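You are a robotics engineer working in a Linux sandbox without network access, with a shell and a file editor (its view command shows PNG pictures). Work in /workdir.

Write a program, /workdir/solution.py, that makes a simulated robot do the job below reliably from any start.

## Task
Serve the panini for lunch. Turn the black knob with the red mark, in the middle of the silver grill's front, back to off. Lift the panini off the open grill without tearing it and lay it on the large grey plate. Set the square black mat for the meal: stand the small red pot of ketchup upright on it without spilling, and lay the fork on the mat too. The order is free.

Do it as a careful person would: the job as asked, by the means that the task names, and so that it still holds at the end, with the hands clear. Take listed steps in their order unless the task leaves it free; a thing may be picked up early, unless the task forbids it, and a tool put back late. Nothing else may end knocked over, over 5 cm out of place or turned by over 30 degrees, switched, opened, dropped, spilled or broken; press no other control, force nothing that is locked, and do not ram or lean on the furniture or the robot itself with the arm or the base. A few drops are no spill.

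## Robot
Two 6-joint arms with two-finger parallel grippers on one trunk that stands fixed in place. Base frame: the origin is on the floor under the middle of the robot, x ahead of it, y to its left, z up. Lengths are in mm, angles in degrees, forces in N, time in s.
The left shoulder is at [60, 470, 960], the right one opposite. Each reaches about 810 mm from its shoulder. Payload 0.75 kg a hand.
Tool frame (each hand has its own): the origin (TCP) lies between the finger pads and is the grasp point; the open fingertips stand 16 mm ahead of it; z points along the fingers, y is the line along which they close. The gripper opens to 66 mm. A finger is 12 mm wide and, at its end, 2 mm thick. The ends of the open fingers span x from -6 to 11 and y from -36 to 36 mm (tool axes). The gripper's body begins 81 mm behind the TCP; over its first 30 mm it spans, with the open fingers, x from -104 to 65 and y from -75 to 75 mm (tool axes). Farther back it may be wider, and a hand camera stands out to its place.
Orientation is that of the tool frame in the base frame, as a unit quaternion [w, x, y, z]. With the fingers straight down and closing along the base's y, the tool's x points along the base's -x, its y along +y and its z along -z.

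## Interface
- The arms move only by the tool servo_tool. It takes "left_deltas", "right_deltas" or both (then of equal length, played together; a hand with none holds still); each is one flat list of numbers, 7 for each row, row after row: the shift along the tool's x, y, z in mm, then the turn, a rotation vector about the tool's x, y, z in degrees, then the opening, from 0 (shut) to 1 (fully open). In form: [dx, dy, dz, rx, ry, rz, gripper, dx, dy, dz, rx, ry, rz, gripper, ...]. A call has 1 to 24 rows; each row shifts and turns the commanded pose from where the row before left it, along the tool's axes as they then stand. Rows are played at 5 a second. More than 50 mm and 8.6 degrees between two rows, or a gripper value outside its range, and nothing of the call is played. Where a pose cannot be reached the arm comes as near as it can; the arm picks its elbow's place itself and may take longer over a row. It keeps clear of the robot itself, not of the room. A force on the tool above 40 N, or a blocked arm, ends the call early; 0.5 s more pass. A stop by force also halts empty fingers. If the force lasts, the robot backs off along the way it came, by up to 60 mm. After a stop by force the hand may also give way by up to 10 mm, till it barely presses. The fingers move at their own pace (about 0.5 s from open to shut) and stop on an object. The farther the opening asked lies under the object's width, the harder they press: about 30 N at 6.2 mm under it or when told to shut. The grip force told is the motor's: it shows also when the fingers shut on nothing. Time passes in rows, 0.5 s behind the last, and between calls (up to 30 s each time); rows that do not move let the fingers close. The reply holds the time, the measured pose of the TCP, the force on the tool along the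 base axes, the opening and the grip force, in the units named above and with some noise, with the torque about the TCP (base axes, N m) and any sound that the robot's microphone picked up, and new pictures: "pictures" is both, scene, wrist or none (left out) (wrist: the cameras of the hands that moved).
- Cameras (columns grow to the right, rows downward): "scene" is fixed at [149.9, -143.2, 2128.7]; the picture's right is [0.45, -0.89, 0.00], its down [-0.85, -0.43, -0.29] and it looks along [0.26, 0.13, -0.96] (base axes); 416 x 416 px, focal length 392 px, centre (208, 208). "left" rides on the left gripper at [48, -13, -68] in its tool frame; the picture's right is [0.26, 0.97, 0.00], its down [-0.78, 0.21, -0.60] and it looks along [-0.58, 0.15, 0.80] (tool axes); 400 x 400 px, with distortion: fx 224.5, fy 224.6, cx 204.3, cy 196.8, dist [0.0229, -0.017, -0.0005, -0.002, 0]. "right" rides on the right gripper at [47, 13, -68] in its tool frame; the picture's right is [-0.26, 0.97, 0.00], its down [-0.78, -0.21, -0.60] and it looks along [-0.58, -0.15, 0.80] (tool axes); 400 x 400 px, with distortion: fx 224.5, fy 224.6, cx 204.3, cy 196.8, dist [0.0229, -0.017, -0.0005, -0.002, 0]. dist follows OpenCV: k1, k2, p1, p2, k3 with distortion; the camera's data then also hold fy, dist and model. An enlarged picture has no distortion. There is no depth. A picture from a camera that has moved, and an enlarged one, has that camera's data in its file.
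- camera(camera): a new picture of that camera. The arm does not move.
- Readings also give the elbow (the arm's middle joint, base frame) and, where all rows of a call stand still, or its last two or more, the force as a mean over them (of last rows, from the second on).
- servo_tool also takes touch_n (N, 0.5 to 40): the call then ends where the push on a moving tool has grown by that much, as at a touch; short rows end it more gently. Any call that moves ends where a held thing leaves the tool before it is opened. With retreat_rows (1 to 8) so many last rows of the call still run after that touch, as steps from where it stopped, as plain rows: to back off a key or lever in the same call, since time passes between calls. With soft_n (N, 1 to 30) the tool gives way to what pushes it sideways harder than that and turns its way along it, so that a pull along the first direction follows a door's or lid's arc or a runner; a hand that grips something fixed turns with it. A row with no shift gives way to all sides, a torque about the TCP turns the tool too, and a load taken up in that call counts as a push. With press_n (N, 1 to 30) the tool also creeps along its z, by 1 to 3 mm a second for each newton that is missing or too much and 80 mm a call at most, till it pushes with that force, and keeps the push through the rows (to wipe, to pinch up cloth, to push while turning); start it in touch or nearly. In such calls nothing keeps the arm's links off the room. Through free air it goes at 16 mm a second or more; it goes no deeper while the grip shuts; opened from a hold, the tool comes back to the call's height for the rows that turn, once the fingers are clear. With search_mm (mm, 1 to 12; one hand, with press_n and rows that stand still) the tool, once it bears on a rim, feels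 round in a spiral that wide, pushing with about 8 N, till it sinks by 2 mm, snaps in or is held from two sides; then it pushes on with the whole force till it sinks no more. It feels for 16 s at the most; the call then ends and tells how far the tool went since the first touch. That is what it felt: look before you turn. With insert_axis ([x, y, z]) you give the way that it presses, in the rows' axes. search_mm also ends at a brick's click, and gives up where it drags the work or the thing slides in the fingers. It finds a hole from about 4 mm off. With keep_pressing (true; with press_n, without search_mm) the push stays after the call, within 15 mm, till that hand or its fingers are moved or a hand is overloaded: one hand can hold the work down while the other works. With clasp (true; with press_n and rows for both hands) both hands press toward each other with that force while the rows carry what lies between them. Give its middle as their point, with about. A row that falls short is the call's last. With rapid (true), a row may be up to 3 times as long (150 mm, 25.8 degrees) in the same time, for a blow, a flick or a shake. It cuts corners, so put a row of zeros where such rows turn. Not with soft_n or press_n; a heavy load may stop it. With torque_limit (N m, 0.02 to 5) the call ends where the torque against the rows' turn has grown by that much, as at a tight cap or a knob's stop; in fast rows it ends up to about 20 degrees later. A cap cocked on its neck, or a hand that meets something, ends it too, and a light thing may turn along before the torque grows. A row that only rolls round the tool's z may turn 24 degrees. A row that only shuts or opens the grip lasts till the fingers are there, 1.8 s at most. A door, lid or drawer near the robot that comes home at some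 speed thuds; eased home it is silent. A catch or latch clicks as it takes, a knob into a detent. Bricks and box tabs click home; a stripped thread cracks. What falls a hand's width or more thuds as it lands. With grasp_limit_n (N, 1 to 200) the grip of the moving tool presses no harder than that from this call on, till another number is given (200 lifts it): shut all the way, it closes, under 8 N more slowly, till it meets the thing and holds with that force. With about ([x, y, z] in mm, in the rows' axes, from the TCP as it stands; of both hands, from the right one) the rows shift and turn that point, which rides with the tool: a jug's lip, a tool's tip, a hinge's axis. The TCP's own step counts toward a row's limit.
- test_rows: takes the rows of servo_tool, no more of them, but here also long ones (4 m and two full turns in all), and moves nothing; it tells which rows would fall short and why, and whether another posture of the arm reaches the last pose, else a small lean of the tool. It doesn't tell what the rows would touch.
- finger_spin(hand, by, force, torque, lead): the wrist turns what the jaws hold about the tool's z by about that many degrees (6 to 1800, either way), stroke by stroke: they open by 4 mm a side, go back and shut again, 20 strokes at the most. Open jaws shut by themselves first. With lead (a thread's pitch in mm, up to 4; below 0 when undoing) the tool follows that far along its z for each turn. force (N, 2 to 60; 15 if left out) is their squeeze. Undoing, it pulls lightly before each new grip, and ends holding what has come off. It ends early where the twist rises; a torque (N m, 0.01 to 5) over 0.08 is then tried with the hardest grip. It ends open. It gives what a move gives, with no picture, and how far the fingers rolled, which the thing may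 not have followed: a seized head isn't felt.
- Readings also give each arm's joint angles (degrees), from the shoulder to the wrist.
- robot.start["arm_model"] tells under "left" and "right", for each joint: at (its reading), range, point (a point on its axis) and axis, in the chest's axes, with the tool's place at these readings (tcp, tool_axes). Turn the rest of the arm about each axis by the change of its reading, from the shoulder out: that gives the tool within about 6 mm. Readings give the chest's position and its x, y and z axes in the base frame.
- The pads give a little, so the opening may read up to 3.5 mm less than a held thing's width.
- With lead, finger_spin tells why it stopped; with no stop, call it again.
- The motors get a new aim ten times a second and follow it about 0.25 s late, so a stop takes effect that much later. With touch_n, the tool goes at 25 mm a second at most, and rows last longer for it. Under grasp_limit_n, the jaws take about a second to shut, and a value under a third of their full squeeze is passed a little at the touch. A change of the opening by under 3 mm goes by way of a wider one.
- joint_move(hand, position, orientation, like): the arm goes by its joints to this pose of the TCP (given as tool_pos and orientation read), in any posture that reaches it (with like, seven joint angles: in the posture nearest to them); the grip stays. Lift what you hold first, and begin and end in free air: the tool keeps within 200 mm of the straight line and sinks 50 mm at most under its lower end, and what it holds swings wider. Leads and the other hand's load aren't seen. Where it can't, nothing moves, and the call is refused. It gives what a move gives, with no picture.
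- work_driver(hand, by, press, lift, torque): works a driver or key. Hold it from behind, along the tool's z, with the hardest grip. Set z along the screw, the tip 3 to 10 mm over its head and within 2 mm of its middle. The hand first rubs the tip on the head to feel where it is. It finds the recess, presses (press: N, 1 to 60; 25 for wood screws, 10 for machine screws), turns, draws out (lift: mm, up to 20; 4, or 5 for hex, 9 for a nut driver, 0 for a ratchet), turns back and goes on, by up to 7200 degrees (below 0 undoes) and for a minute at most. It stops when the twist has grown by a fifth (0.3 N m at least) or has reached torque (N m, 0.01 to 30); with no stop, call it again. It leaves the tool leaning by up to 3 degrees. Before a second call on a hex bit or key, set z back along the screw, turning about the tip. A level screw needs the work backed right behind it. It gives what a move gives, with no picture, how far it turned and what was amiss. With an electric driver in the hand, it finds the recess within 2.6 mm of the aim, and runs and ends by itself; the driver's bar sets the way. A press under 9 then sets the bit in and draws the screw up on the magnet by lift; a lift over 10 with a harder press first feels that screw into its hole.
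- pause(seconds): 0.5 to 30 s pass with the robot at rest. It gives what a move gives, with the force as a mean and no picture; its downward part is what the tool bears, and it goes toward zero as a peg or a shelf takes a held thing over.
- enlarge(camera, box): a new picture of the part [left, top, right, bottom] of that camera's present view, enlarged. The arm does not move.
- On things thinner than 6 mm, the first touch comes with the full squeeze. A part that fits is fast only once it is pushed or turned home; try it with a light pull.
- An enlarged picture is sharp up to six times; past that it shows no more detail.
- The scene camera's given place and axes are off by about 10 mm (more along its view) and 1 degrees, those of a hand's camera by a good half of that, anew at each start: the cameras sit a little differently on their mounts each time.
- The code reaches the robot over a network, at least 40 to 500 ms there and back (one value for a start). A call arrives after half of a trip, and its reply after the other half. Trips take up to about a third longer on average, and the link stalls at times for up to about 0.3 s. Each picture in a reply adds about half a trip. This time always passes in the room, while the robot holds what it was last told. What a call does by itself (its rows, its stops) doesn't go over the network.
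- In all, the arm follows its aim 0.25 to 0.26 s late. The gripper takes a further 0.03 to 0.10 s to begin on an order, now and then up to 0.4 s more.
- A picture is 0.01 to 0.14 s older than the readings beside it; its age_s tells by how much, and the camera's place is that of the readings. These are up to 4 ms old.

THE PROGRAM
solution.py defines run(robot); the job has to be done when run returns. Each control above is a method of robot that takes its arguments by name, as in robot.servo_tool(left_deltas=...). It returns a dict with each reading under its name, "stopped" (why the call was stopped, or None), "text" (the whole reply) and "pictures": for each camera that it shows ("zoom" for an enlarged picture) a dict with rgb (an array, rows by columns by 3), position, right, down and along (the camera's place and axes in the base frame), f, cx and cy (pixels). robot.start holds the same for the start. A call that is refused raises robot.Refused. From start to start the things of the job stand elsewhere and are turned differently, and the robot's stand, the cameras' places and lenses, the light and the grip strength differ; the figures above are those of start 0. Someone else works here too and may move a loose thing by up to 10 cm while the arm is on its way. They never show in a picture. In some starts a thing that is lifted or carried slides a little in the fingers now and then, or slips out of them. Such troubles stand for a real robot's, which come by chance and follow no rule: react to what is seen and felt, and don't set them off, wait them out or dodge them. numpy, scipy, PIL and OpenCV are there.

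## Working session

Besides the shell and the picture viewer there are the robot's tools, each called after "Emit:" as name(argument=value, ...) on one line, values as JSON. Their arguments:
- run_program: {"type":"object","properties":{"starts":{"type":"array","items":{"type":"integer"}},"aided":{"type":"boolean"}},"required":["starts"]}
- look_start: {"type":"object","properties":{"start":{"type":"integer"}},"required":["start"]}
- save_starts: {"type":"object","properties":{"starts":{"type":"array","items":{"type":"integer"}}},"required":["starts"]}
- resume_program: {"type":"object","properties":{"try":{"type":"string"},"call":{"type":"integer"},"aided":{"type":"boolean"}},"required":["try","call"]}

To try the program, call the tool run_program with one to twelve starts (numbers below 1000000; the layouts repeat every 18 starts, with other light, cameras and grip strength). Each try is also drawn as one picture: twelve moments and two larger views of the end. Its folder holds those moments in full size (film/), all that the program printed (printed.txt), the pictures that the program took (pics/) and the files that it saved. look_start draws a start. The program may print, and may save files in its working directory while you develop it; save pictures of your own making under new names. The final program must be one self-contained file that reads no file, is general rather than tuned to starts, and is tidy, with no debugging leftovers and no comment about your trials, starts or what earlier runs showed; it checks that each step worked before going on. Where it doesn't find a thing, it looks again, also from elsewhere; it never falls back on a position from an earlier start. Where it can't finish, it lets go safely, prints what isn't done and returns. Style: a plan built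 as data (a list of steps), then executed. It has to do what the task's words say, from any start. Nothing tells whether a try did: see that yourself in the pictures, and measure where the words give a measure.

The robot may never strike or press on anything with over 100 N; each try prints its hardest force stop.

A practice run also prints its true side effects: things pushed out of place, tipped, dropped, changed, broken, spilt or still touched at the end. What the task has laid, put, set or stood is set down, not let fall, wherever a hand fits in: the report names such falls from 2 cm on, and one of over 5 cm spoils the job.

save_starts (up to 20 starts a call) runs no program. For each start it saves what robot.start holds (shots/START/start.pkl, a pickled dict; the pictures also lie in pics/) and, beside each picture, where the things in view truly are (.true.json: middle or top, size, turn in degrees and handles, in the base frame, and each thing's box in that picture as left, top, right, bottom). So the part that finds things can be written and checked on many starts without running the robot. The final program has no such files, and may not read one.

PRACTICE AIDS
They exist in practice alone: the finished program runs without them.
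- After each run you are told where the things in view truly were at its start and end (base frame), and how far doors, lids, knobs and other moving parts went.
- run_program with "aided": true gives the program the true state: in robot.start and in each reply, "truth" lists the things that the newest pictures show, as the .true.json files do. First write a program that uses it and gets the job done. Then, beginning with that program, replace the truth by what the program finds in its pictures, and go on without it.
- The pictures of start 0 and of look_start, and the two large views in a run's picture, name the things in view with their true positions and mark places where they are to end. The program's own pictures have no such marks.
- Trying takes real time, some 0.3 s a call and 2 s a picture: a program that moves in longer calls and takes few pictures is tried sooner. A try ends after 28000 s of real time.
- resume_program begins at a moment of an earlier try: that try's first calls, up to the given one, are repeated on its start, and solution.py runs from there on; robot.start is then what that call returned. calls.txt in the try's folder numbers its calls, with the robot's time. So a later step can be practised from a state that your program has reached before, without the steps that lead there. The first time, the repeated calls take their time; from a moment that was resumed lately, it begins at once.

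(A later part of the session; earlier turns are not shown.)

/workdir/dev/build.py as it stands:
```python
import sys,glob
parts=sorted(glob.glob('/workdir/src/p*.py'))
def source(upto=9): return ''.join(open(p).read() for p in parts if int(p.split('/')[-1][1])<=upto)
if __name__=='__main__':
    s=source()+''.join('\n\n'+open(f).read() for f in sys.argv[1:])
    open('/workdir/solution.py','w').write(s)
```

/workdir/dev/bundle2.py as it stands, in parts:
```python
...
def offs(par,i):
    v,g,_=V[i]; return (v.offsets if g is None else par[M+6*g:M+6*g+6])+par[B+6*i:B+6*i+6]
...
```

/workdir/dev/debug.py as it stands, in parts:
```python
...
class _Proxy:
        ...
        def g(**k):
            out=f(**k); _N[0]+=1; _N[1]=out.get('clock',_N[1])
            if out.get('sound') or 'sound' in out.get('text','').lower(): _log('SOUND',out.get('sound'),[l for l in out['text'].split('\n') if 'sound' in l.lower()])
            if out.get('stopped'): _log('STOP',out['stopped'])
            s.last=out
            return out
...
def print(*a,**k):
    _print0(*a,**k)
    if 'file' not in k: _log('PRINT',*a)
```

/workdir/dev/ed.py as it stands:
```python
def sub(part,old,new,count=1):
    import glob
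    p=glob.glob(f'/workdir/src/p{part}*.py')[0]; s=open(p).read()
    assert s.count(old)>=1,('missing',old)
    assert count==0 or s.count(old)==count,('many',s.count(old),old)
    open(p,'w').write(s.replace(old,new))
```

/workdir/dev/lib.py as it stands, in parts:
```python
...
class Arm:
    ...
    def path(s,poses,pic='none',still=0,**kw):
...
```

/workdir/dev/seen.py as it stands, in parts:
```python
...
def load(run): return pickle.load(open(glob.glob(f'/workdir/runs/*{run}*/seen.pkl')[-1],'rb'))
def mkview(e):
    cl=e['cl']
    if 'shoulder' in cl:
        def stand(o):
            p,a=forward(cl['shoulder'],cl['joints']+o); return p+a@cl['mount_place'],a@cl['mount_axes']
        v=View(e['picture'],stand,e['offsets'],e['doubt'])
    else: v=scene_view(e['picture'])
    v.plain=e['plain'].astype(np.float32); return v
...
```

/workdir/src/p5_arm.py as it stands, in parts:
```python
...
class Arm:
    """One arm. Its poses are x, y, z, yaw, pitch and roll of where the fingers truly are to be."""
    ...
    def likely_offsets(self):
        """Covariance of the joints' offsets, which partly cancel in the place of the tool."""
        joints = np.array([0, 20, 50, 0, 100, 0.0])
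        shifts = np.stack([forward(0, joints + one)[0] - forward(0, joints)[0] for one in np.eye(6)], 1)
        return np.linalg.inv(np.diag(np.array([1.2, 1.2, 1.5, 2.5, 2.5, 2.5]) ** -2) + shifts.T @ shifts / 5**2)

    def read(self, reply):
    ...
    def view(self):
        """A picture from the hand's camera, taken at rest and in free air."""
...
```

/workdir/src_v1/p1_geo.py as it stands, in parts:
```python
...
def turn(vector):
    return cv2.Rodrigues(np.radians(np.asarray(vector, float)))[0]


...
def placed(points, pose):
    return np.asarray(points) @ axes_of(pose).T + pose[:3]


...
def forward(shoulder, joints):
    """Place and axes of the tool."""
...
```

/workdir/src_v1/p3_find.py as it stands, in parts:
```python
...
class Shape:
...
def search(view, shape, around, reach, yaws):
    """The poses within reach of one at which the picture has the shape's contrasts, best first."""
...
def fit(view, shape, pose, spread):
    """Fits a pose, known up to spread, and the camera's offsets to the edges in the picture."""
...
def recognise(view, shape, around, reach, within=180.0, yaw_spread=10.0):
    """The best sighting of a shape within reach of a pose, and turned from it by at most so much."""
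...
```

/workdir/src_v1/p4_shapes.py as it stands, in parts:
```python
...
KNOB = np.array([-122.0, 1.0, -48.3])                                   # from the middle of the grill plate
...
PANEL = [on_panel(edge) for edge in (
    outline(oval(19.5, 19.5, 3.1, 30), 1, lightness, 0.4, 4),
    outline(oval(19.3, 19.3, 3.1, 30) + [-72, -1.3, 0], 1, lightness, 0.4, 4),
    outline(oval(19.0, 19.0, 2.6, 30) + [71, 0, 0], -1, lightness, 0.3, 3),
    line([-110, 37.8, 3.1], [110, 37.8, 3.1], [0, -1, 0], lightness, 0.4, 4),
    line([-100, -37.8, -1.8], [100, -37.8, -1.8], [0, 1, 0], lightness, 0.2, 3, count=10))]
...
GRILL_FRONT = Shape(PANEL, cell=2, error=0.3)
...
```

View /workdir/v/a.png

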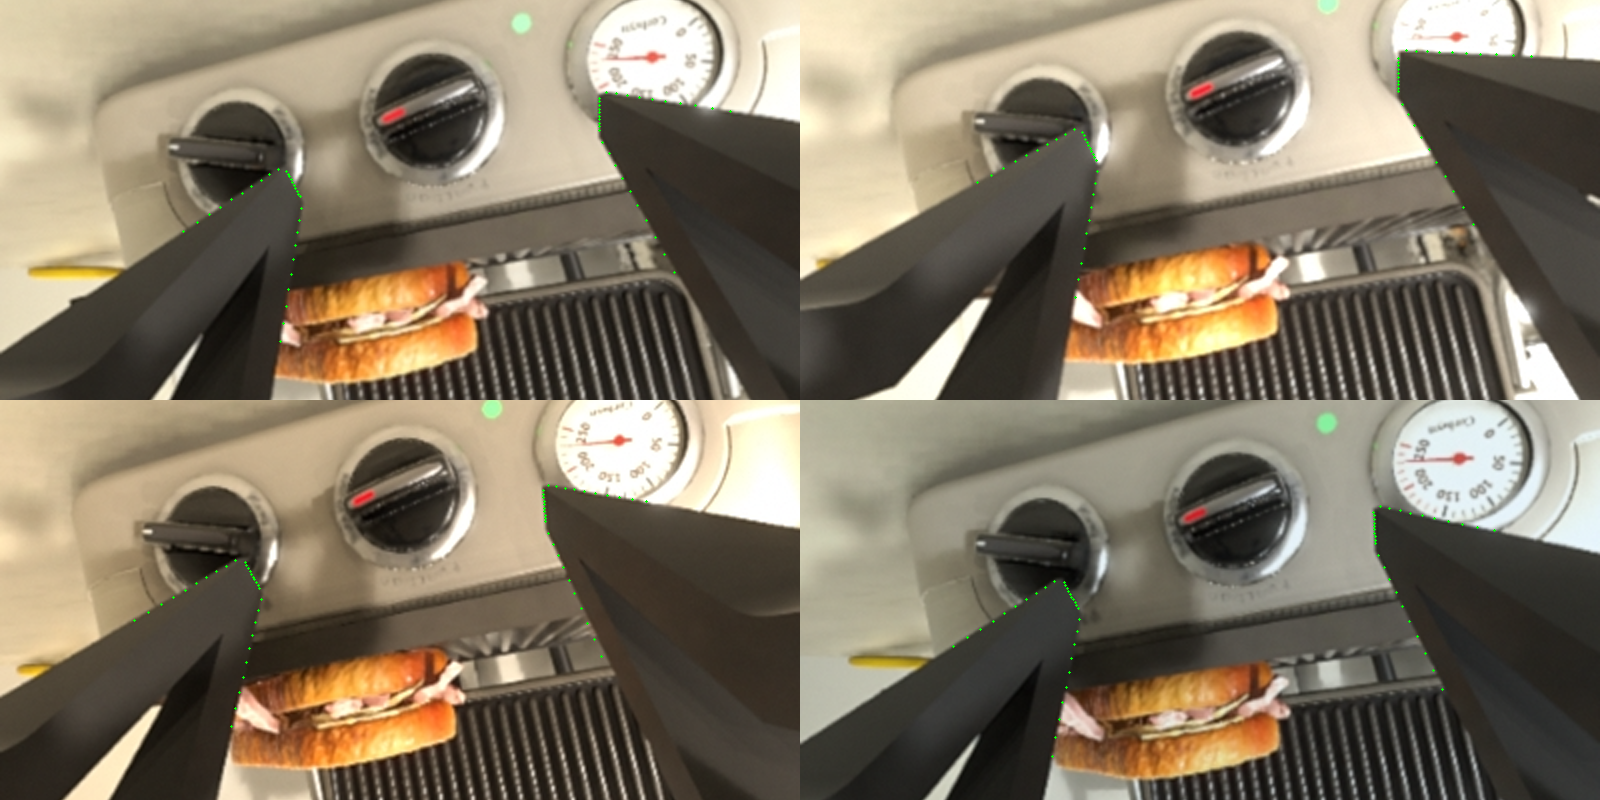

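```bash
cd /workdir && cat > dev/drags.py <<'E'
import sys,glob,re,numpy as np
np.set_printoptions(suppress=True,precision=0,linewidth=170)
num=lambda s:np.array(s.split(),float)
for d in sorted(sum((glob.glob(f'/workdir/runs/{a}_*') for a in sys.argv[1:]),[])):
    L=open(d+'/log.txt').read().split('\n'); last=None; mv=[]; out=[]
    for l in L:
        if m:=re.search(r'GRILL_FRONT hand [\d.]+ \[(.*?)\].*offs \[(.*?)\]',l): g=num(m[1]); offs=num(m[2])
        if m:=re.search(r'draw_forward:\d+ \[(.*?)\] off \[(.*?)\].*F \[(.*?)\]',l): mv.append((num(m[1]),num(m[2]),num(m[3])))
        if m:=re.search(r'PANINI hand [\d.]+ \[(.*?)\]',l):
            p=num(m[1]); c,s=np.cos(np.radians(g[3])),np.sin(np.radians(g[3])); r=np.r_[(p[:2]-g[:2])@[[c,-s],[s,c]],p[3]-g[3]]
            if len(mv)>=4:
                a,b=mv[-3],mv[-2]; ch=r-last
                out.append('cmd%2d got%3d dy%3d rot%3d z%d+%d,%d'%(a[0][0]-b[0][0],-ch[0],ch[1],(ch[2]+90)%180-90,a[0][2]-1000,a[1][2],b[1][2]))
            if last is None: out.append(str(offs.round(0)))
            last=r; mv=[]
    print(d[-2:],' | '.join(out[:6]))
E
python dev/drags.py 020 021 022
```

```text
21 [-0.  0. -1. -4.  0. -2.] | cmd65 got 54 dy 10 rot  5 z49+7,6
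36 [ 0.  1. -2. -3.  2.  1.] | cmd65 got 47 dy  7 rot  5 z49+8,7 | cmd16 got 10 dy  1 rot  0 z49+10,9
37 [ 0.  0. -1. -1.  1.  1.] | cmd66 got 55 dy  4 rot  2 z49+8,8
38 [-0.  0. -1. -1. -1.  1.] | cmd65 got 53 dy  5 rot  6 z49+9,7
40 [-1.  0. -1.  2.  1.  1.] | cmd66 got 56 dy  0 rot  0 z49+8,8
41 [-2.  1. -2.  1.  1. -2.] | cmd66 got 49 dy  4 rot  4 z49+7,8 | cmd16 got  5 dy  3 rot  3 z49+8,8
42 [-1. -0. -0.  1.  0.  0.] | cmd64 got 47 dy  8 rot 11 z49+8,7 | cmd17 got  4 dy  2 rot  0 z49+8,7 | cmd13 got -1 dy  3 rot  0 z47+10,9 | cmd14 got  0 dy  3 rot  0 z45+11,10 | cmd14 got  0 dy  3 rot  0 z43+12,11
43 [-0.  1. -1. -3.  2. -0.] | cmd65 got 53 dy  5 rot  2 z49+8,8 | cmd12 got  0 dy  2 rot  1 z49+7,8
44 [-1.  1. -1. -0.  2. -3.] | cmd65 got 54 dy  5 rot  1 z49+10,8
45 [-1.  0. -1.  1.  2. -2.] | cmd65 got 53 dy  4 rot  4 z49+10,10
46 [-0.  0. -1.  0.  0.  1.] | cmd64 got 52 dy  3 rot  1 z49+10,10
47 [-0. -0. -1.  1.  1.  0.] | cmd64 got 49 dy  4 rot -1 z49+9,7 | cmd14 got  5 dy  1 rot  1 z49+10,10
48 [-1.  0. -1.  1.  1.  2.] | cmd65 got 54 dy  1 rot  4 z49+10,8
49 [-1.  0. -0.  3.  1. -0.] | cmd65 got 54 dy  0 rot -5 z49+10,9
50 [-1.  0. -1.  2.  1.  1.] | cmd65 got 49 dy  4 rot  2 z49+10,8 | cmd17 got  4 dy  3 rot  1 z49+9,9
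51 [-0. -0. -0. -1.  2.  0.] | cmd64 got 53 dy  1 rot -2 z49+10,8
52 [ 0.  0. -1. -2.  2. -0.] | cmd65 got 53 dy  2 rot  0 z49+8,8
53 [-2.  0. -1.  5.  4.  1.] | cmd65 got 55 dy  2 rot  3 z49+7,7
57 [-2.  1. -3. -6.  2.  2.] | cmd64 got 30 dy-10 rot-27 z49+7,-1 | cmd35 got -9 dy  0 rot -1 z49+9,-2 | cmd44 got 11 dy -1 rot -9 z47+11,6 | cmd32 got  0 dy  1 rot  1 z45+11,9 | cmd32 got -2 dy -3 rot-13 z43+13,6
```

```bash
cd /workdir && python - <<'E'
import sys; sys.path.insert(0,'dev')
from ed import sub
sub(3,'''def fit(view, shape, pose, spread):
    """Fits a pose, known up to spread, and the camera's offsets to the edges in the picture."""
    prior = np.r_[pose, view.offsets]
''','''def fit(view, shape, pose, spread, yaw=None):
    """Fits a pose, known up to spread, and the camera's offsets to the edges in the picture.

    With yaw, the thing is known to be turned by that, however it looks at first.
    """
    prior = np.r_[pose, view.offsets]
''')
sub(3,'''    change = np.zeros(12)
''','''    change = np.zeros(12)
    if yaw is not None:
        prior[3], change[3] = yaw, (pose[3] - yaw) / spread[3]
''')
sub(3,"def recognise(view, shape, around, reach, within=180.0, yaw_spread=10.0):","def recognise(view, shape, around, reach, within=180.0, yaw=None):")
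sub(3,"spread = [30, 30, 1, yaw_spread if shape.period else 0, 0.3, 0.3]","spread = [30, 30, 1, (10 if yaw is None else YS) if shape.period else 0, 0.3, 0.3]")
sub(3,"pose + [0, 0, 0, twin, 0, 0], spread))","pose + [0, 0, 0, twin, 0, 0], spread, yaw))")
E
cat > dev/infl.py <<'E'
import sys; sys.argv=['x']; __name__='m'
exec(open('/workdir/dev/seen.py').read())
first=Arm.likely_offsets(None)
D={d[-2:]:pickle.load(open(d+'/seen.pkl','rb')) for d in sorted(glob.glob('/workdir/runs/022_*'))}
D={k:(S[0]['pose'],[e for e in S if e['shape']=='GRILL_FRONT'][:26]) for k,S in D.items()}
for anchor,YS,infl,rev in [(0,1.5,0.08,1),(1,1.0,0.08,1),(1,1.0,0.08,0.96),(1,0.5,0.08,0.96),(1,1.0,0.2,0.9),(1,1.0,0.03,0.985)]:
    J=[];sup=[]
    for k,(g,S) in D.items():
        off,doubt,pose=np.zeros(6),first,S[0]['around']; out=[]
        for e in S:
            v=mkview(e); v.offsets,v.doubt=off*rev,(1-infl)*doubt+infl*first
            s=recognise(v,GRILL_FRONT,pose,e['reach'],6,yaw=g[3] if anchor else None); off,doubt=s.offsets,s.doubt
            # how far the knob appears from where it was expected, relative to the hand
            def rel(o,p): q,a=forward(e['cl']['shoulder'],e['cl']['joints']+o); return placed(KNOB,p)-q
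            new=np.r_[s.pose[:2],1004,s.pose[3],0,0]; out.append(rel(off,s.pose)-rel(v.offsets,pose)); pose=new; sup.append(s.support)
            if k=='57' and len(out) in(3,20): print('     57:',pose[[0,1,3]],off)
        if k!='57': J.append(out[1:6]+out[-1:])
    J=np.array(J); print(anchor,YS,infl,rev,'support %.3f min %.2f'%(np.mean(sup),min(sup)),'mean',J.mean(0).round().tolist(),'rms',np.sqrt((J**2).sum(2).mean(0)))
E
python dev/infl.py
```

```text
     57: [ 755.5 -308.5   -1.6] [ 1.   0.1 -0.3 -3.2 -0.  -3.4]
     57: [ 758.4 -309.3   -1. ] [ 0.5  0.2 -0.5 -2.5 -0.6 -4.9]
0 1.5 0.08 1 support 0.859 min 0.74 mean [[0.0, -5.0, 0.0], [-2.0, -2.0, 1.0], [-0.0, -0.0, 0.0], [0.0, -0.0, -0.0], [-8.0, 12.0, 1.0], [7.0, -17.0, -0.0]] rms [ 8.7  3.4  0.9  0.6 14.8 19.2]
     57: [ 754.9 -303.6   -0.6] [ 1.1 -0.  -0.1 -2.8 -0.5 -4.5]
     57: [ 756.5 -304.8   -0.5] [ 0.8  0.  -0.1 -2.6 -0.8 -4.9]
1 1.0 0.08 1 support 0.859 min 0.73 mean [[1.0, -6.0, 1.0], [-1.0, -2.0, 1.0], [-0.0, -0.0, 0.0], [0.0, 0.0, -0.0], [-7.0, 11.0, 2.0], [6.0, -15.0, -1.0]] rms [ 9.1  3.6  0.9  0.6 14.  16.6]
     57: [ 754.8 -304.    -0.7] [ 1.1 -0.1 -0.1 -2.8 -0.4 -4.4]
     57: [ 755.8 -305.3   -0.7] [ 0.9 -0.  -0.  -2.6 -0.7 -4.7]
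1 1.0 0.08 0.96 support 0.860 min 0.74 mean [[1.0, -6.0, 1.0], [-1.0, -2.0, 1.0], [-0.0, 0.0, 0.0], [0.0, 0.0, -0.0], [-6.0, 10.0, 1.0], [5.0, -12.0, -1.0]] rms [ 9.   3.5  0.9  0.6 12.7 14.1]
     57: [ 754.6 -303.3   -0.5] [ 1.1 -0.1  0.  -2.8 -0.5 -4.5]
     57: [ 755.2 -304.8   -0.6] [ 0.9 -0.2  0.2 -2.8 -0.8 -4.5]
1 0.5 0.08 0.96 support 0.860 min 0.74 mean [[1.0, -6.0, 1.0], [-1.0, -2.0, 1.0], [-0.0, 0.0, 0.0], [0.0, 0.0, -0.0], [-6.0, 10.0, 1.0], [4.0, -11.0, -1.0]] rms [ 9.1  3.5  0.8  0.6 12.1 12.7]
     57: [ 754.3 -304.7   -0.7] [ 1.  -0.1 -0.  -2.6 -0.4 -4.6]
     57: [ 754.9 -305.6   -0.7] [ 0.9 -0.2  0.1 -2.7 -0.7 -4.6]
1 1.0 0.2 0.9 support 0.858 min 0.63 mean [[1.0, -6.0, 1.0], [-1.0, -2.0, 1.0], [-1.0, 0.0, 0.0], [0.0, 0.0, 0.0], [-6.0, 10.0, 1.0], [4.0, -11.0, -1.0]] rms [ 9.1  3.8  2.4  0.7 12.  12.2]
     57: [ 755.4 -303.9   -0.7] [ 1.1  0.  -0.2 -2.8 -0.5 -4.3]
     57: [ 757.1 -305.    -0.6] [ 0.8  0.2 -0.3 -2.6 -0.7 -4.7]
1 1.0 0.03 0.985 support 0.860 min 0.74 mean [[1.0, -6.0, 1.0], [-1.0, -2.0, 1.0], [-0.0, -0.0, 0.0], [0.0, 0.0, 0.0], [-6.0, 11.0, 1.0], [6.0, -13.0, -1.0]] rms [ 8.9  3.6  1.2  0.7 13.  15.4]
```

```bash
cd /workdir && cat > dev/infl2.py <<'E'
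import sys; sys.argv=['x']; __name__='m'
exec(open('/workdir/dev/seen.py').read())
first=Arm.likely_offsets(None)
D={d[-2:]:pickle.load(open(d+'/seen.pkl','rb')) for d in sorted(glob.glob('/workdir/runs/022_*')) if d[-2:]!='57'}
D={k:(S[0]['pose'],[e for e in S if e['shape']=='GRILL_FRONT']) for k,S in D.items()}
YS=0.7; infl=0.08; rev=0.96
for dl in [(0,0,0),(1,0,0),(2,0,0),(0,1,0),(0,0,1),(0,-1,0)]:
    J=[];sup=[];O=[]
    for k,(g,S) in D.items():
        off,doubt,pose=np.zeros(6),first,S[0]['around']; out=[]
        for e in S[:3]+S[5:6]+S[-1:]:
            e=dict(e,cl=dict(e['cl'])); R=turn(dl); c=np.array([0,0,10.])
            e['cl']['mount_place']=c+R@(e['cl']['mount_place']-c); e['cl']['mount_axes']=R@e['cl']['mount_axes']
            v=mkview(e); v.offsets,v.doubt=off*rev,(1-infl)*doubt+infl*first
            s=recognise(v,GRILL_FRONT,pose,e['reach'],6,yaw=g[3]); off,doubt=s.offsets,s.doubt
            def rel(o,p): q,a=forward(e['cl']['shoulder'],e['cl']['joints']+o); return placed(KNOB,p)-q
            new=np.r_[s.pose[:2],1004,s.pose[3],0,0]; out.append(rel(off,s.pose)-rel(v.offsets,pose)); pose=new; sup.append(s.support)
        J.append(out[1:]); O.append(off)
    J=np.array(J); print(dl,'sup %.3f'%np.mean(sup),'mean',J.mean(0).round(1).tolist(),'sd',J.std(0)[2:].round(1).tolist(),'offs',np.mean(O,0))
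E
python dev/infl2.py
```

```text
(0, 0, 0) sup 0.861 mean [[1.1, -6.2, 0.8], [-1.4, -2.4, 1.2], [-5.4, 9.4, 1.5], [5.0, -10.8, -0.5]] sd [[1.9, 2.6, 1.8], [1.7, 3.7, 1.7]] offs [ 0.2 -0.1  0.   0.6  0.3 -0.1]
(1, 0, 0) sup 0.861 mean [[-0.2, -7.3, 0.3], [-0.7, -1.3, 1.3], [-2.8, 9.1, 1.5], [3.1, -12.5, -1.6]] sd [[1.8, 2.8, 1.8], [1.6, 3.9, 1.6]] offs [ 0.3 -0.2  0.1  1.1  0.2 -0.2]
(2, 0, 0) sup 0.854 mean [[-1.3, -8.4, -0.2], [-0.2, -0.1, 1.5], [-0.3, 8.8, 1.6], [0.7, -14.5, -2.4]] sd [[1.9, 3.1, 1.7], [2.3, 4.4, 1.6]] offs [ 0.3 -0.2  0.1  1.7  0.1 -0.4]
(0, 1, 0) sup 0.860 mean [[0.4, -3.3, 0.6], [-1.4, -2.9, 1.9], [-4.8, 6.3, 1.2], [3.1, -7.6, -2.5]] sd [[1.8, 2.9, 1.8], [2.1, 4.0, 1.4]] offs [ 0.3 -0.1  0.   0.2 -0.3  0.1]
(0, 0, 1) sup 0.860 mean [[1.0, -5.6, 1.1], [-1.4, -2.3, 1.2], [-5.3, 9.1, 1.3], [4.9, -10.5, -0.4]] sd [[1.9, 2.6, 1.8], [1.7, 3.6, 1.7]] offs [ 0.2 -0.1  0.1  0.6  0.3 -1.1]
(0, -1, 0) sup 0.860 mean [[1.7, -8.9, 1.0], [-1.4, -1.8, 0.5], [-5.7, 12.1, 1.7], [6.2, -14.0, 1.3]] sd [[2.0, 2.6, 1.9], [1.7, 3.7, 2.0]] offs [ 0.1 -0.   0.   1.   0.9 -0.3]
```

```bash
cd /workdir && python - <<'E'
s=open('dev/infl2.py').read()
s=s.replace("for dl in [(0,0,0),(1,0,0),(2,0,0),(0,1,0),(0,0,1),(0,-1,0)]:","for dl,frz,sheet in [((0,0,0),1e-4,0),((0,0,0),0.1,0),((0,0,0),1,1),((0,0,0),1,2)]:\n    GF=GRILL_FRONT if not sheet else Shape(PANEL[:2]+PANEL[3:4] if sheet==1 else PANEL[:4],cell=2,error=0.3)")
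s=s.replace("            s=recognise(v,GRILL_FRONT,pose,e['reach'],6,yaw=g[3]); off,doubt=s.offsets,s.doubt","            far=len(out)==3; dd=v.doubt; v.doubt=dd*(frz if far else 1)\n            s=recognise(v,GF,pose,e['reach'],6,yaw=g[3]); off,doubt=s.offsets,(dd if far and frz<1 else s.doubt)")
s=s.replace("'sup %.3f'%np.mean(sup)","frz,sheet,'sup',np.reshape(sup,(-1,5)).mean(0).round(2).tolist()")
open('dev/infl3.py','w').write(s)
E
python dev/infl3.py
```

```text
(0, 0, 0) 0.0001 0 sup [0.86, 0.84, 0.9, 0.85, 0.83] mean [[1.1, -6.2, 0.8], [-1.4, -2.4, 1.2], [-5.5, 10.3, 0.6], [5.6, -13.1, 0.0]] sd [[1.8, 4.6, 0.6], [2.1, 7.4, 1.9]] offs [ 0.2 -0.1 -0.   0.6  0.3 -0.2]
(0, 0, 0) 0.1 0 sup [0.86, 0.84, 0.9, 0.86, 0.83] mean [[1.1, -6.2, 0.8], [-1.4, -2.4, 1.2], [-5.5, 10.1, 0.8], [5.5, -12.6, -0.0]] sd [[1.8, 4.1, 0.9], [2.0, 6.6, 1.8]] offs [ 0.2 -0.1  0.   0.6  0.3 -0.2]
(0, 0, 0) 1 1 sup [0.84, 0.81, 0.77, 0.86, 0.88] mean [[1.6, 1.1, 1.0], [-2.0, -3.2, 0.8], [-1.3, 5.1, 1.9], [-5.3, -4.5, -3.6]] sd [[3.0, 4.8, 2.2], [2.8, 6.7, 1.2]] offs [ 0.1  0.   0.   0.3 -0.1 -0.5]
(0, 0, 0) 1 2 sup [0.86, 0.82, 0.89, 0.87, 0.82] mean [[-0.6, -5.2, 0.8], [-1.7, -2.8, 1.4], [-2.6, 6.9, 1.3], [1.1, -7.7, -2.5]] sd [[2.3, 2.8, 1.9], [1.9, 3.7, 1.6]] offs [ 0.2  0.  -0.   0.4  0.1  0. ]
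```

```bash
cd /workdir && for s in 43 44 47 48 53 45 46 49 50 52; do echo -n "$s: "; grep serve_panini runs/022_start$s/log.txt | tail -4 | head -3 | sed -E 's/.*off \[ *([-0-9.]+) +([-0-9.]+) +([-0-9.]+) *\] w ([0-9.]+).*F \[ *([-0-9.]+) +([-0-9.]+) +([-0-9.]+) *\].*/dz \3 w \4 Fz \7 |/' | tr '\n' ' '; echo; done; grep serve_panini runs/022_start53/log.txt | tail -6 | cut -c1-70;  cat runs/022_start53/calls.txt | sed -n 78,86p
```

```text
43: dz -0. w 32.6 Fz 8. | dz -0.7 w 56.5 Fz -9. | dz -4.6 w 56.4 Fz -6. | 
44: dz 0.5 w 30.2 Fz 7. | dz 0.4 w 53.9 Fz -9. | dz -1.1 w 53.9 Fz -4. | 
47: dz 2.7 w 32.0 Fz 6. | dz 2.1 w 56.3 Fz -7. | dz -2.8 w 56.2 Fz -4. | 
48: dz 0.3 w 30.6 Fz 6. | dz -2.4 w 54.5 Fz -10. | dz -3.1 w 54.4 Fz -5. | 
53: dz 1.3 w 31.4 Fz 7. | dz -0.7 w 55.5 Fz -10. | dz -1.6 w 55.4 Fz -2. | 
45: dz 1.1 w 31.1 Fz 7. | dz -2.4 w 55.6 Fz -11. | dz -2.7 w 55.4 Fz -4. | 
46: dz -0. w 30.0 Fz 8. | dz -2.1 w 54.3 Fz -10. | dz -1.5 w 54.2 Fz -3. | 
49: dz 2.1 w 28.6 Fz 6. | dz -1.9 w 53.1 Fz -11. | dz -1.1 w 53.3 Fz -4. | 
50: dz 0.4 w 30.4 Fz 7. | dz -0.7 w 54.2 Fz -10. | dz -1. w 54.2 Fz -4. | 
52: dz 0.2 w 31.0 Fz 7. | dz -2.6 w 55.4 Fz -7. | dz -2.4 w 55.2 Fz -4. | 
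 76 110.5 r serve_panini:940 [ 341. -247. 1012.    6.   35.  -90.] off
 78 111.6 r serve_panini:940 [ 341. -247. 1012.    6.   35.  -90.] off
 79 113.6 r serve_panini:941 [ 341. -247.  957.    6.   35.  -90.] off
 80 115.0 r serve_panini:945 [ 348. -246.  967.    6.   35.  -90.] off
 81 117.5 r serve_panini:947 [ 288. -252.  981.    6.   35.  -90.] off
 82 119.0 r serve_panini:948 [ 278. -254. 1051.    6.   35.  -90.] off
78 111.6 s servo_tool
79 113.6 s servo_tool
80 115.0 s servo_tool
81 117.5 s servo_tool
82 119.0 s servo_tool
83 124.5 s servo_tool
84 126.8 s servo_tool
85 126.9 s camera
86 127.1 s enlarge
```

```bash
cd /workdir && wc -l src/* && cat src/p1* src/p2* src/p3*
```

```text
   95 src/p1_geo.py
  104 src/p2_view.py
  170 src/p3_find.py
   72 src/p4_shapes.py
  208 src/p5_arm.py
  153 src/p6_kitchen.py
  151 src/p7_grill.py
  159 src/p8_mat.py
   58 src/p9_plan.py
 1170 total
"""Serves the panini: grill off, panini on the plate, ketchup pot and fork on the mat.

Lengths are in mm and angles in degrees, in the base frame. The scene camera finds the things;
the hand cameras measure them closely and, in doing so, the offsets of the arms' joints.
"""
import functools
import itertools
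from dataclasses import dataclass, field
from typing import Callable

import cv2
import numpy as np
from scipy import linalg, ndimage, optimize, signal
from scipy.spatial.transform import Rotation

UP = np.array([0.0, 0.0, 1.0])
COUNTER = 910.0


class Trouble(Exception):
    """A step did not go as planned; it may be tried again."""


# ---------------------------------------------------------------- geometry

def turn(vector):
    return cv2.Rodrigues(np.radians(np.asarray(vector, float)))[0]


def turn_vector(matrix):
    return Rotation.from_matrix(matrix).as_rotvec(degrees=True)


def wrap(angle, period=360.0):
    return (angle + period / 2) % period - period / 2


def heading(yaw):
    yaw = np.radians(yaw)
    return np.stack([np.cos(yaw), np.sin(yaw), np.zeros_like(yaw)], -1)


def bearing(vector):
    return np.degrees(np.arctan2(vector[..., 1], vector[..., 0]))


def flat_distance(a, b):
    return np.linalg.norm(np.asarray(a)[..., :2] - np.asarray(b)[..., :2], axis=-1)


def attitude(yaw, pitch, roll=0.0):
    """Tool axes; pitch is below the horizontal, and at roll 0 the camera is underneath."""
    return turn([0, 0, yaw]) @ turn([0, 90 + pitch, 0]) @ turn([0, 0, roll])


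def axes_of(pose):
    """A thing's pose is x, y, z, yaw and two small tilts about the base's x and y."""
    return turn([pose[4], pose[5], 0]) @ turn([0, 0, pose[3]])


def placed(points, pose):
    return np.asarray(points) @ axes_of(pose).T + pose[:3]


def relative(points, pose):
    return (np.asarray(points)[..., :3] - pose[:3]) @ axes_of(pose)


UPPER_ARM, FOREARM, HAND, ELBOW_SKEW = 305.9, 300.0, 199.7, 11.3
JOINT_RANGE = np.array([[-175, 175], [-104, 70], [2, 178], [-175, 175], [-105, 126], [-175, 175]])


def forward(shoulder, joints):
    """Place and axes of the tool."""
    base = turn([0, 0, joints[0]])
    upper = base @ turn([0, joints[1] + ELBOW_SKEW, 0])
    fore = base @ turn([0, joints[1] + joints[2], 0])
    axes = fore @ turn([0, 0, joints[3]]) @ turn([0, joints[4], 0]) @ turn([0, 0, joints[5]])
    return shoulder + UPPER_ARM * upper[:, 2] + FOREARM * fore[:, 2] + HAND * axes[:, 2], axes


def inverse(shoulder, place, axes, near):
    """The joints nearest to those given that put the tool there, or as far out as the arm goes."""
    wrist = place - HAND * axes[:, 2] - shoulder
    span = min(np.linalg.norm(wrist), UPPER_ARM + FOREARM - 1)
    bend = np.arccos((span**2 - UPPER_ARM**2 - FOREARM**2) / (2 * UPPER_ARM * FOREARM))
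    rise = np.arccos((span**2 + UPPER_ARM**2 - FOREARM**2) / (2 * UPPER_ARM * span))
    lean = np.arctan2(np.hypot(wrist[0], wrist[1]), wrist[2]) - rise
    arm = [bearing(wrist), np.degrees(lean) - ELBOW_SKEW, np.degrees(bend) + ELBOW_SKEW]
    rest = (turn([0, 0, arm[0]]) @ turn([0, arm[1] + arm[2], 0])).T @ axes
    twist = bearing(rest[:, 2])
    flex = np.degrees(np.arccos(np.clip(rest[2, 2], -1, 1)))
    roll = np.degrees(np.arctan2(rest[2, 1], -rest[2, 0]))
    postures = [arm + [twist, flex, roll], arm + [wrap(twist + 180), -flex, wrap(roll + 180)]]
    return min(np.array(postures), key=lambda joints: np.abs(joints - near).sum())


# ---------------------------------------------------------------- pictures

def lightness(rgb):
    return np.log(rgb.mean(2) + 25)


def redness(rgb):
    return np.log(rgb[..., 0] + 20) - np.log(rgb[..., 1] + 20)


def warmth(rgb):
    return (rgb[..., 0] - rgb[..., 2]) / 128


def paleness(rgb):
    """High on the beige counter, also in shadow, and low on grey china."""
    return 2 * np.log(rgb[..., 0] + 20) - 1.5 * np.log(rgb[..., 2] + 20)


def thinness(rgb):
    """In a top view: high on what is thin and lies on plain ground."""
    ground = np.log(cv2.medianBlur(rgb.astype(np.uint8), 31) + np.float32(40))
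    apart = cv2.GaussianBlur(np.abs(np.log(rgb + 40) - ground).mean(2), (0, 0), 1.0)
    border = cv2.morphologyEx(ground, cv2.MORPH_GRADIENT, np.ones((17, 17))).max(2)
    return apart * np.clip(2 - border / 0.2, 0, 1)


def sample(image, pixels):
    pixels = pixels.astype(np.float32)
    return cv2.remap(image, pixels, None, cv2.INTER_LINEAR, borderMode=cv2.BORDER_REPLICATE)


class View:
    """A picture and where it was taken from.

    stand(offsets) gives the camera's place and axes; the six offsets are known only up to the
    covariance doubt, and are fitted along with the thing that is seen.
    """

    def __init__(self, picture, stand, offsets, doubt):
        self.picture, self.stand, self.offsets, self.doubt = picture, stand, offsets, doubt
        self.rgb = picture["rgb"].astype(np.float32)
        self.plain = np.pad(np.ones(np.subtract(self.rgb.shape[:2], 6), np.float32), 3)

    def lens(self, points):
        """Pixels of points given in the camera's own axes."""
        picture = self.picture
        depth = np.maximum(points[..., 2], 1e-3)
        x, y = points[..., 0] / depth, points[..., 1] / depth
        if "dist" in picture:
            k1, k2, p1, p2, _ = picture["dist"]
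            r2 = np.minimum(x * x + y * y, 2.5)
            gain = 1 + k1 * r2 + k2 * r2 * r2 + 2 * p1 * y + 2 * p2 * x
            x, y = x * gain + p2 * r2, y * gain + p1 * r2
        return np.stack([picture["f"] * x + picture["cx"],
                         picture.get("fy", picture["f"]) * y + picture["cy"]], -1).clip(-9e3, 9e3)

    def pixels(self, points, offsets=None):
        position, axes = self.stand(self.offsets if offsets is None else offsets)
        return self.lens((points - position) @ axes)

    def shows(self, pixels):
        return sample(self.plain, np.atleast_3d(pixels.T).T).reshape(pixels.shape[:-1]) > 0.99

    def hide(self, pixels):
        cv2.fillConvexPoly(self.plain, cv2.convexHull(pixels.astype(np.int32)), 0)

    def pixels_per_mm(self, place):
        return self.picture["f"] / np.linalg.norm(place[:3] - self.stand(self.offsets)[0])


def scene_view(picture):
    position = np.array(picture["position"], float)
    axes = np.stack([picture["right"], picture["down"], picture["along"]], 1)
    return View(picture, lambda offsets: (position + offsets[:3], turn(offsets[3:]) @ axes),
                np.zeros(6), np.diag([0.5, 0.5, 10, 0.05, 0.05, 0.05]) ** 2)


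def close_up(robot, place, half_size):
    """An enlarged part of the scene picture around a place."""
    whole = scene_view(robot.start["pictures"]["scene"])
    size = min(int(2 * half_size * whole.pixels_per_mm(place)), len(whole.rgb))
    left, top = np.clip(whole.pixels(place[:3]) - size / 2, 0, len(whole.rgb) - size).astype(int).tolist()
    return scene_view(robot.enlarge(camera="scene", box=[left, top, left + size, top + size])["pictures"]["zoom"])


def mosaic(robot, tiles=3):
    """The whole scene picture at a finer grain, put together from enlarged parts."""
    whole = robot.camera(camera="scene")["pictures"]["scene"]
    size = len(whole["rgb"])
    fine = dict(whole, f=whole["f"] * tiles, cx=whole["cx"] * tiles, cy=whole["cy"] * tiles)
    rgb = cv2.resize(whole["rgb"], None, fx=tiles, fy=tiles)
    cuts = np.linspace(0, size, tiles + 1).round().astype(int).tolist()
    for (left, right), (top, bottom) in itertools.product(zip(cuts, cuts[1:]), repeat=2):
        part = robot.enlarge(camera="scene", box=[left, top, right, bottom])["pictures"]["zoom"]
        gain = fine["f"] / part["f"]
        warp = np.array([[gain, 0, fine["cx"] - gain * part["cx"]],
                         [0, gain, fine["cy"] - gain * part["cy"]]])
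        exposure = whole["rgb"][top:bottom, left:right].mean((0, 1)) / (part["rgb"].mean((0, 1)) + 0.1)
        tile = (part["rgb"] * exposure).clip(0, 255).astype(np.uint8)
        cv2.warpAffine(tile, warp, rgb.shape[1::-1], rgb, borderMode=cv2.BORDER_TRANSPARENT)
    return scene_view(dict(fine, rgb=rgb))


# ---------------------------------------------------------------- finding a shape in a picture

@dataclass
class Edge:
    """Points along an edge of a thing, across which a measure of the picture rises by a step."""
    points: np.ndarray
    rising: np.ndarray
    measure: Callable
    step: float
    span: float                 # how far to each side the two levels are compared in a search
    facing: np.ndarray = None   # seen only from the side to which this points


@dataclass
class Shape:
    edges: list
    cell: float                 # grain of the search
    error: float                # how true its edges are; None if they cannot be fitted
    period: float = 360.0       # it looks the same when turned by so much; 0 if it is round
    twin: float = 0.0           # and nearly the same when turned by so much

    @property
    def radius(self):
        return max(flat_distance(edge.points, [0, 0]).max() + edge.span for edge in self.edges)

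    def yaws(self, middle=0.0, within=180.0):
        stride = np.degrees(1.5 * self.cell / self.radius)
        count = int(min(within, self.period / 2) / stride + 0.5)
        return middle + stride * np.arange(-count, count + 1)


def line(start, end, rising, measure, step, span, count=20):
    return Edge(np.linspace(start, end, count), np.tile(rising, (count, 1)), measure, step, span)


def outline(points, outward, measure, step, span, facing=0, overhang=0.0):
    """A closed edge, anticlockwise from above; outward and facing are 1 for out and -1 for in."""
    along = np.roll(points, -1, 0) - np.roll(points, 1, 0)
    out = np.cross(along, UP) / np.linalg.norm(along, axis=1, keepdims=True)
    return Edge(points, outward * out, measure, step, span, facing * out - overhang * UP if facing else None)


def oval(length, width, z, count=40):
    return heading(np.linspace(0, 360, count, endpoint=False)) * [length, width, 0] + z * UP


def facing_camera(view, edge, pose):
    if edge.facing is None:
        return np.ones(len(edge.points), bool)
    sight = view.stand(view.offsets)[0] - placed(edge.points, pose)
    return (sight * (edge.facing @ axes_of(pose).T)).sum(1) > 0


def search(view, shape, around, reach, yaws):
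    """The poses within reach of one at which the picture has the shape's contrasts, best first."""
    inner = np.ceil(np.broadcast_to(reach, 2) / shape.cell).astype(int)
    rim = int(shape.radius / shape.cell) + 2
    xs, ys = (around[i] + shape.cell * np.arange(-inner[i] - rim, inner[i] + rim + 1) for i in (0, 1))
    grid = np.stack(np.broadcast_arrays(xs[:, None], ys, around[2]), -1)
    rgb = cv2.GaussianBlur(view.rgb, (0, 0), max(0.3, 0.3 * shape.cell * view.pixels_per_mm(around)))

    @functools.lru_cache(None)
    def top_view(measure, level):
        pixels = view.pixels(grid + level * shape.cell * UP)
        return np.where(view.shows(pixels), measure(sample(rgb, pixels)), np.nan).astype(np.float32)

    def window(measure, cells):
        x, y, level = cells
        return top_view(measure, level)[rim + x:, rim + y:][:2 * inner[0] + 1, :2 * inner[1] + 1]

    best = np.full(2 * inner + 1, -1.0)
    best_yaw = np.zeros_like(best)
    for yaw in yaws:
        total, count = np.zeros(best.shape, np.float32), 0
        for edge in shape.edges:
            seen = facing_camera(view, edge, np.r_[around[:3], yaw, 0, 0])
            sides = [(edge.points + span * edge.rising)[seen] @ turn([0, 0, yaw]).T / shape.cell
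                     for span in (edge.span, -edge.span)]
            for high, low in zip(*np.round(sides).astype(int).tolist()):
                rise = cv2.patchNaNs(window(edge.measure, high) - window(edge.measure, low), 0)
                total += np.clip(rise * (1 / edge.step), -1, 1)
                count += 1
        best_yaw[total > best * count] = yaw
        best = np.maximum(best, total / max(count, 1))
    peaks = np.argwhere(best == ndimage.maximum_filter(best, rim))
    return sorted(((best[i, j], np.r_[grid[rim + i, rim + j], best_yaw[i, j], 0, 0]) for i, j in peaks),
                  key=lambda peak: -peak[0])


def trace(view, edge, image, pose, offsets, reach):
    """Where an edge really runs near its points: the points, their pixels, normals, and how many were looked for."""
    points, axes = placed(edge.points, pose), axes_of(pose)
    pixels = view.pixels(points, offsets)
    along = np.gradient(pixels, axis=0)
    along /= np.linalg.norm(along, axis=1, keepdims=True) + 1e-9
    normal = along[:, ::-1] * [1, -1]
    normal *= np.sign(((view.pixels(points + edge.rising @ axes.T, offsets) - pixels) * normal).sum(1))[:, None]
    ticks = np.arange(-reach - 2, reach + 2.1, 0.5)
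    across = pixels[:, None] + ticks[:, None] * normal[:, None]
    profile = np.mean([sample(image, across + side * along[:, None]) for side in (-1, 0, 1)], 0)
    slope = 2 * ndimage.gaussian_filter1d(profile, 1.5, axis=1, order=1)
    peak = (np.minimum(slope, edge.step) + 0.1 * slope) * np.exp(-0.5 * (ticks / reach) ** 2)
    peak[slope < ndimage.maximum_filter1d(slope, 3, axis=1)] = 0
    rows, at = np.arange(len(pixels)), peak[:, 2:-2].argmax(1) + 2
    before, top, after = (slope[rows, at + side] for side in (-1, 0, 1))
    shift = ticks[at] + 0.25 * np.clip((before - after) / np.minimum(before - 2 * top + after, -1e-9), -1, 1)
    sought = view.shows(across[:, [0, len(ticks) // 2, -1]]).all(1) & facing_camera(view, edge, pose)
    found = sought & (peak[rows, at] > 0) & (top > 0.12 * edge.step)
    return edge.points[found], (pixels + shift[:, None] * normal)[found], normal[found], sought.sum()


@dataclass
class Sighting:
    pose: np.ndarray
    support: float              # the share of the shape's edges that the picture bears out
    offsets: np.ndarray
    doubt: np.ndarray


def fit(view, shape, pose, spread, yaw=None):
    """Fits a pose, known up to spread, and the camera's offsets to the edges in the picture.

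    With yaw, the thing is known to be turned by that, however it looks at first.
    """
    prior = np.r_[pose, view.offsets]
    root = linalg.block_diag(np.diag(spread), np.linalg.cholesky(view.doubt))
    images = {measure: measure(view.rgb) for measure in {edge.measure for edge in shape.edges}}
    scale = view.pixels_per_mm(pose)
    noise = np.hypot(0.5, shape.error * scale)
    widest = 2 + 1.5 * shape.cell * scale
    change = np.zeros(12)
    if yaw is not None:
        prior[3], change[3] = yaw, (pose[3] - yaw) / spread[3]
    for reach in np.geomspace(max(widest, 3 * noise), 3 * noise, 5):
        state = prior + root @ change
        traces = [trace(view, edge, images[edge.measure], state[:6], state[6:], reach) for edge in shape.edges]
        points, pixels, normals = (np.vstack([part[i] for part in traces]) for i in range(3))
        if len(points) < 12:
            return Sighting(pose, 0.0, view.offsets, view.doubt)

        def misses(state):
            return ((view.pixels(placed(points, state[:6]), state[6:]) - pixels) * normals).sum(1)

        miss = misses(state)
        slopes = np.stack([misses(state + 1e-3 * column) - miss for column in root.T], 1) / 1e-3
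        step = np.zeros(12)
        for _ in range(8):
            weights = 40 / len(points) / noise**2 / (1 + ((miss + slopes @ step) * 3 / reach) ** 2)
            information = slopes.T @ (slopes * weights[:, None]) + np.eye(12)
            step = -np.linalg.solve(information, slopes.T @ (weights * miss) + change)
        change += step
    state = prior + root @ change
    sought = max(sum(part[3] for part in traces), 0.4 * sum(len(edge.points) for edge in shape.edges))
    support = (np.abs(misses(state)) < 2 * noise).sum() / sought
    return Sighting(state[:6], support, state[6:], (root @ np.linalg.solve(information, root.T))[6:, 6:])


def recognise(view, shape, around, reach, within=180.0, yaw=None):
    """The best sighting of a shape within reach of a pose, and turned from it by at most so much."""
    peaks = search(view, shape, around, reach, shape.yaws(around[3], within))
    best_score, best_pose = peaks[0]
    if shape.error is None or best_score < 0.2:
        return Sighting(best_pose, best_score, view.offsets, view.doubt)
    spread = [30, 30, 1, (10 if yaw is None else YS) if shape.period else 0, 0.3, 0.3]
    twins = {0.0, shape.twin if within > 90 else 0.0}
    rated = [(score, fit(view, shape, pose + [0, 0, 0, twin, 0, 0], spread, yaw))
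             for score, pose in peaks[:3] if score > 0.75 * best_score for twin in twins]
    return max(rated, key=lambda pair: pair[0] + pair[1].support)[1]
```

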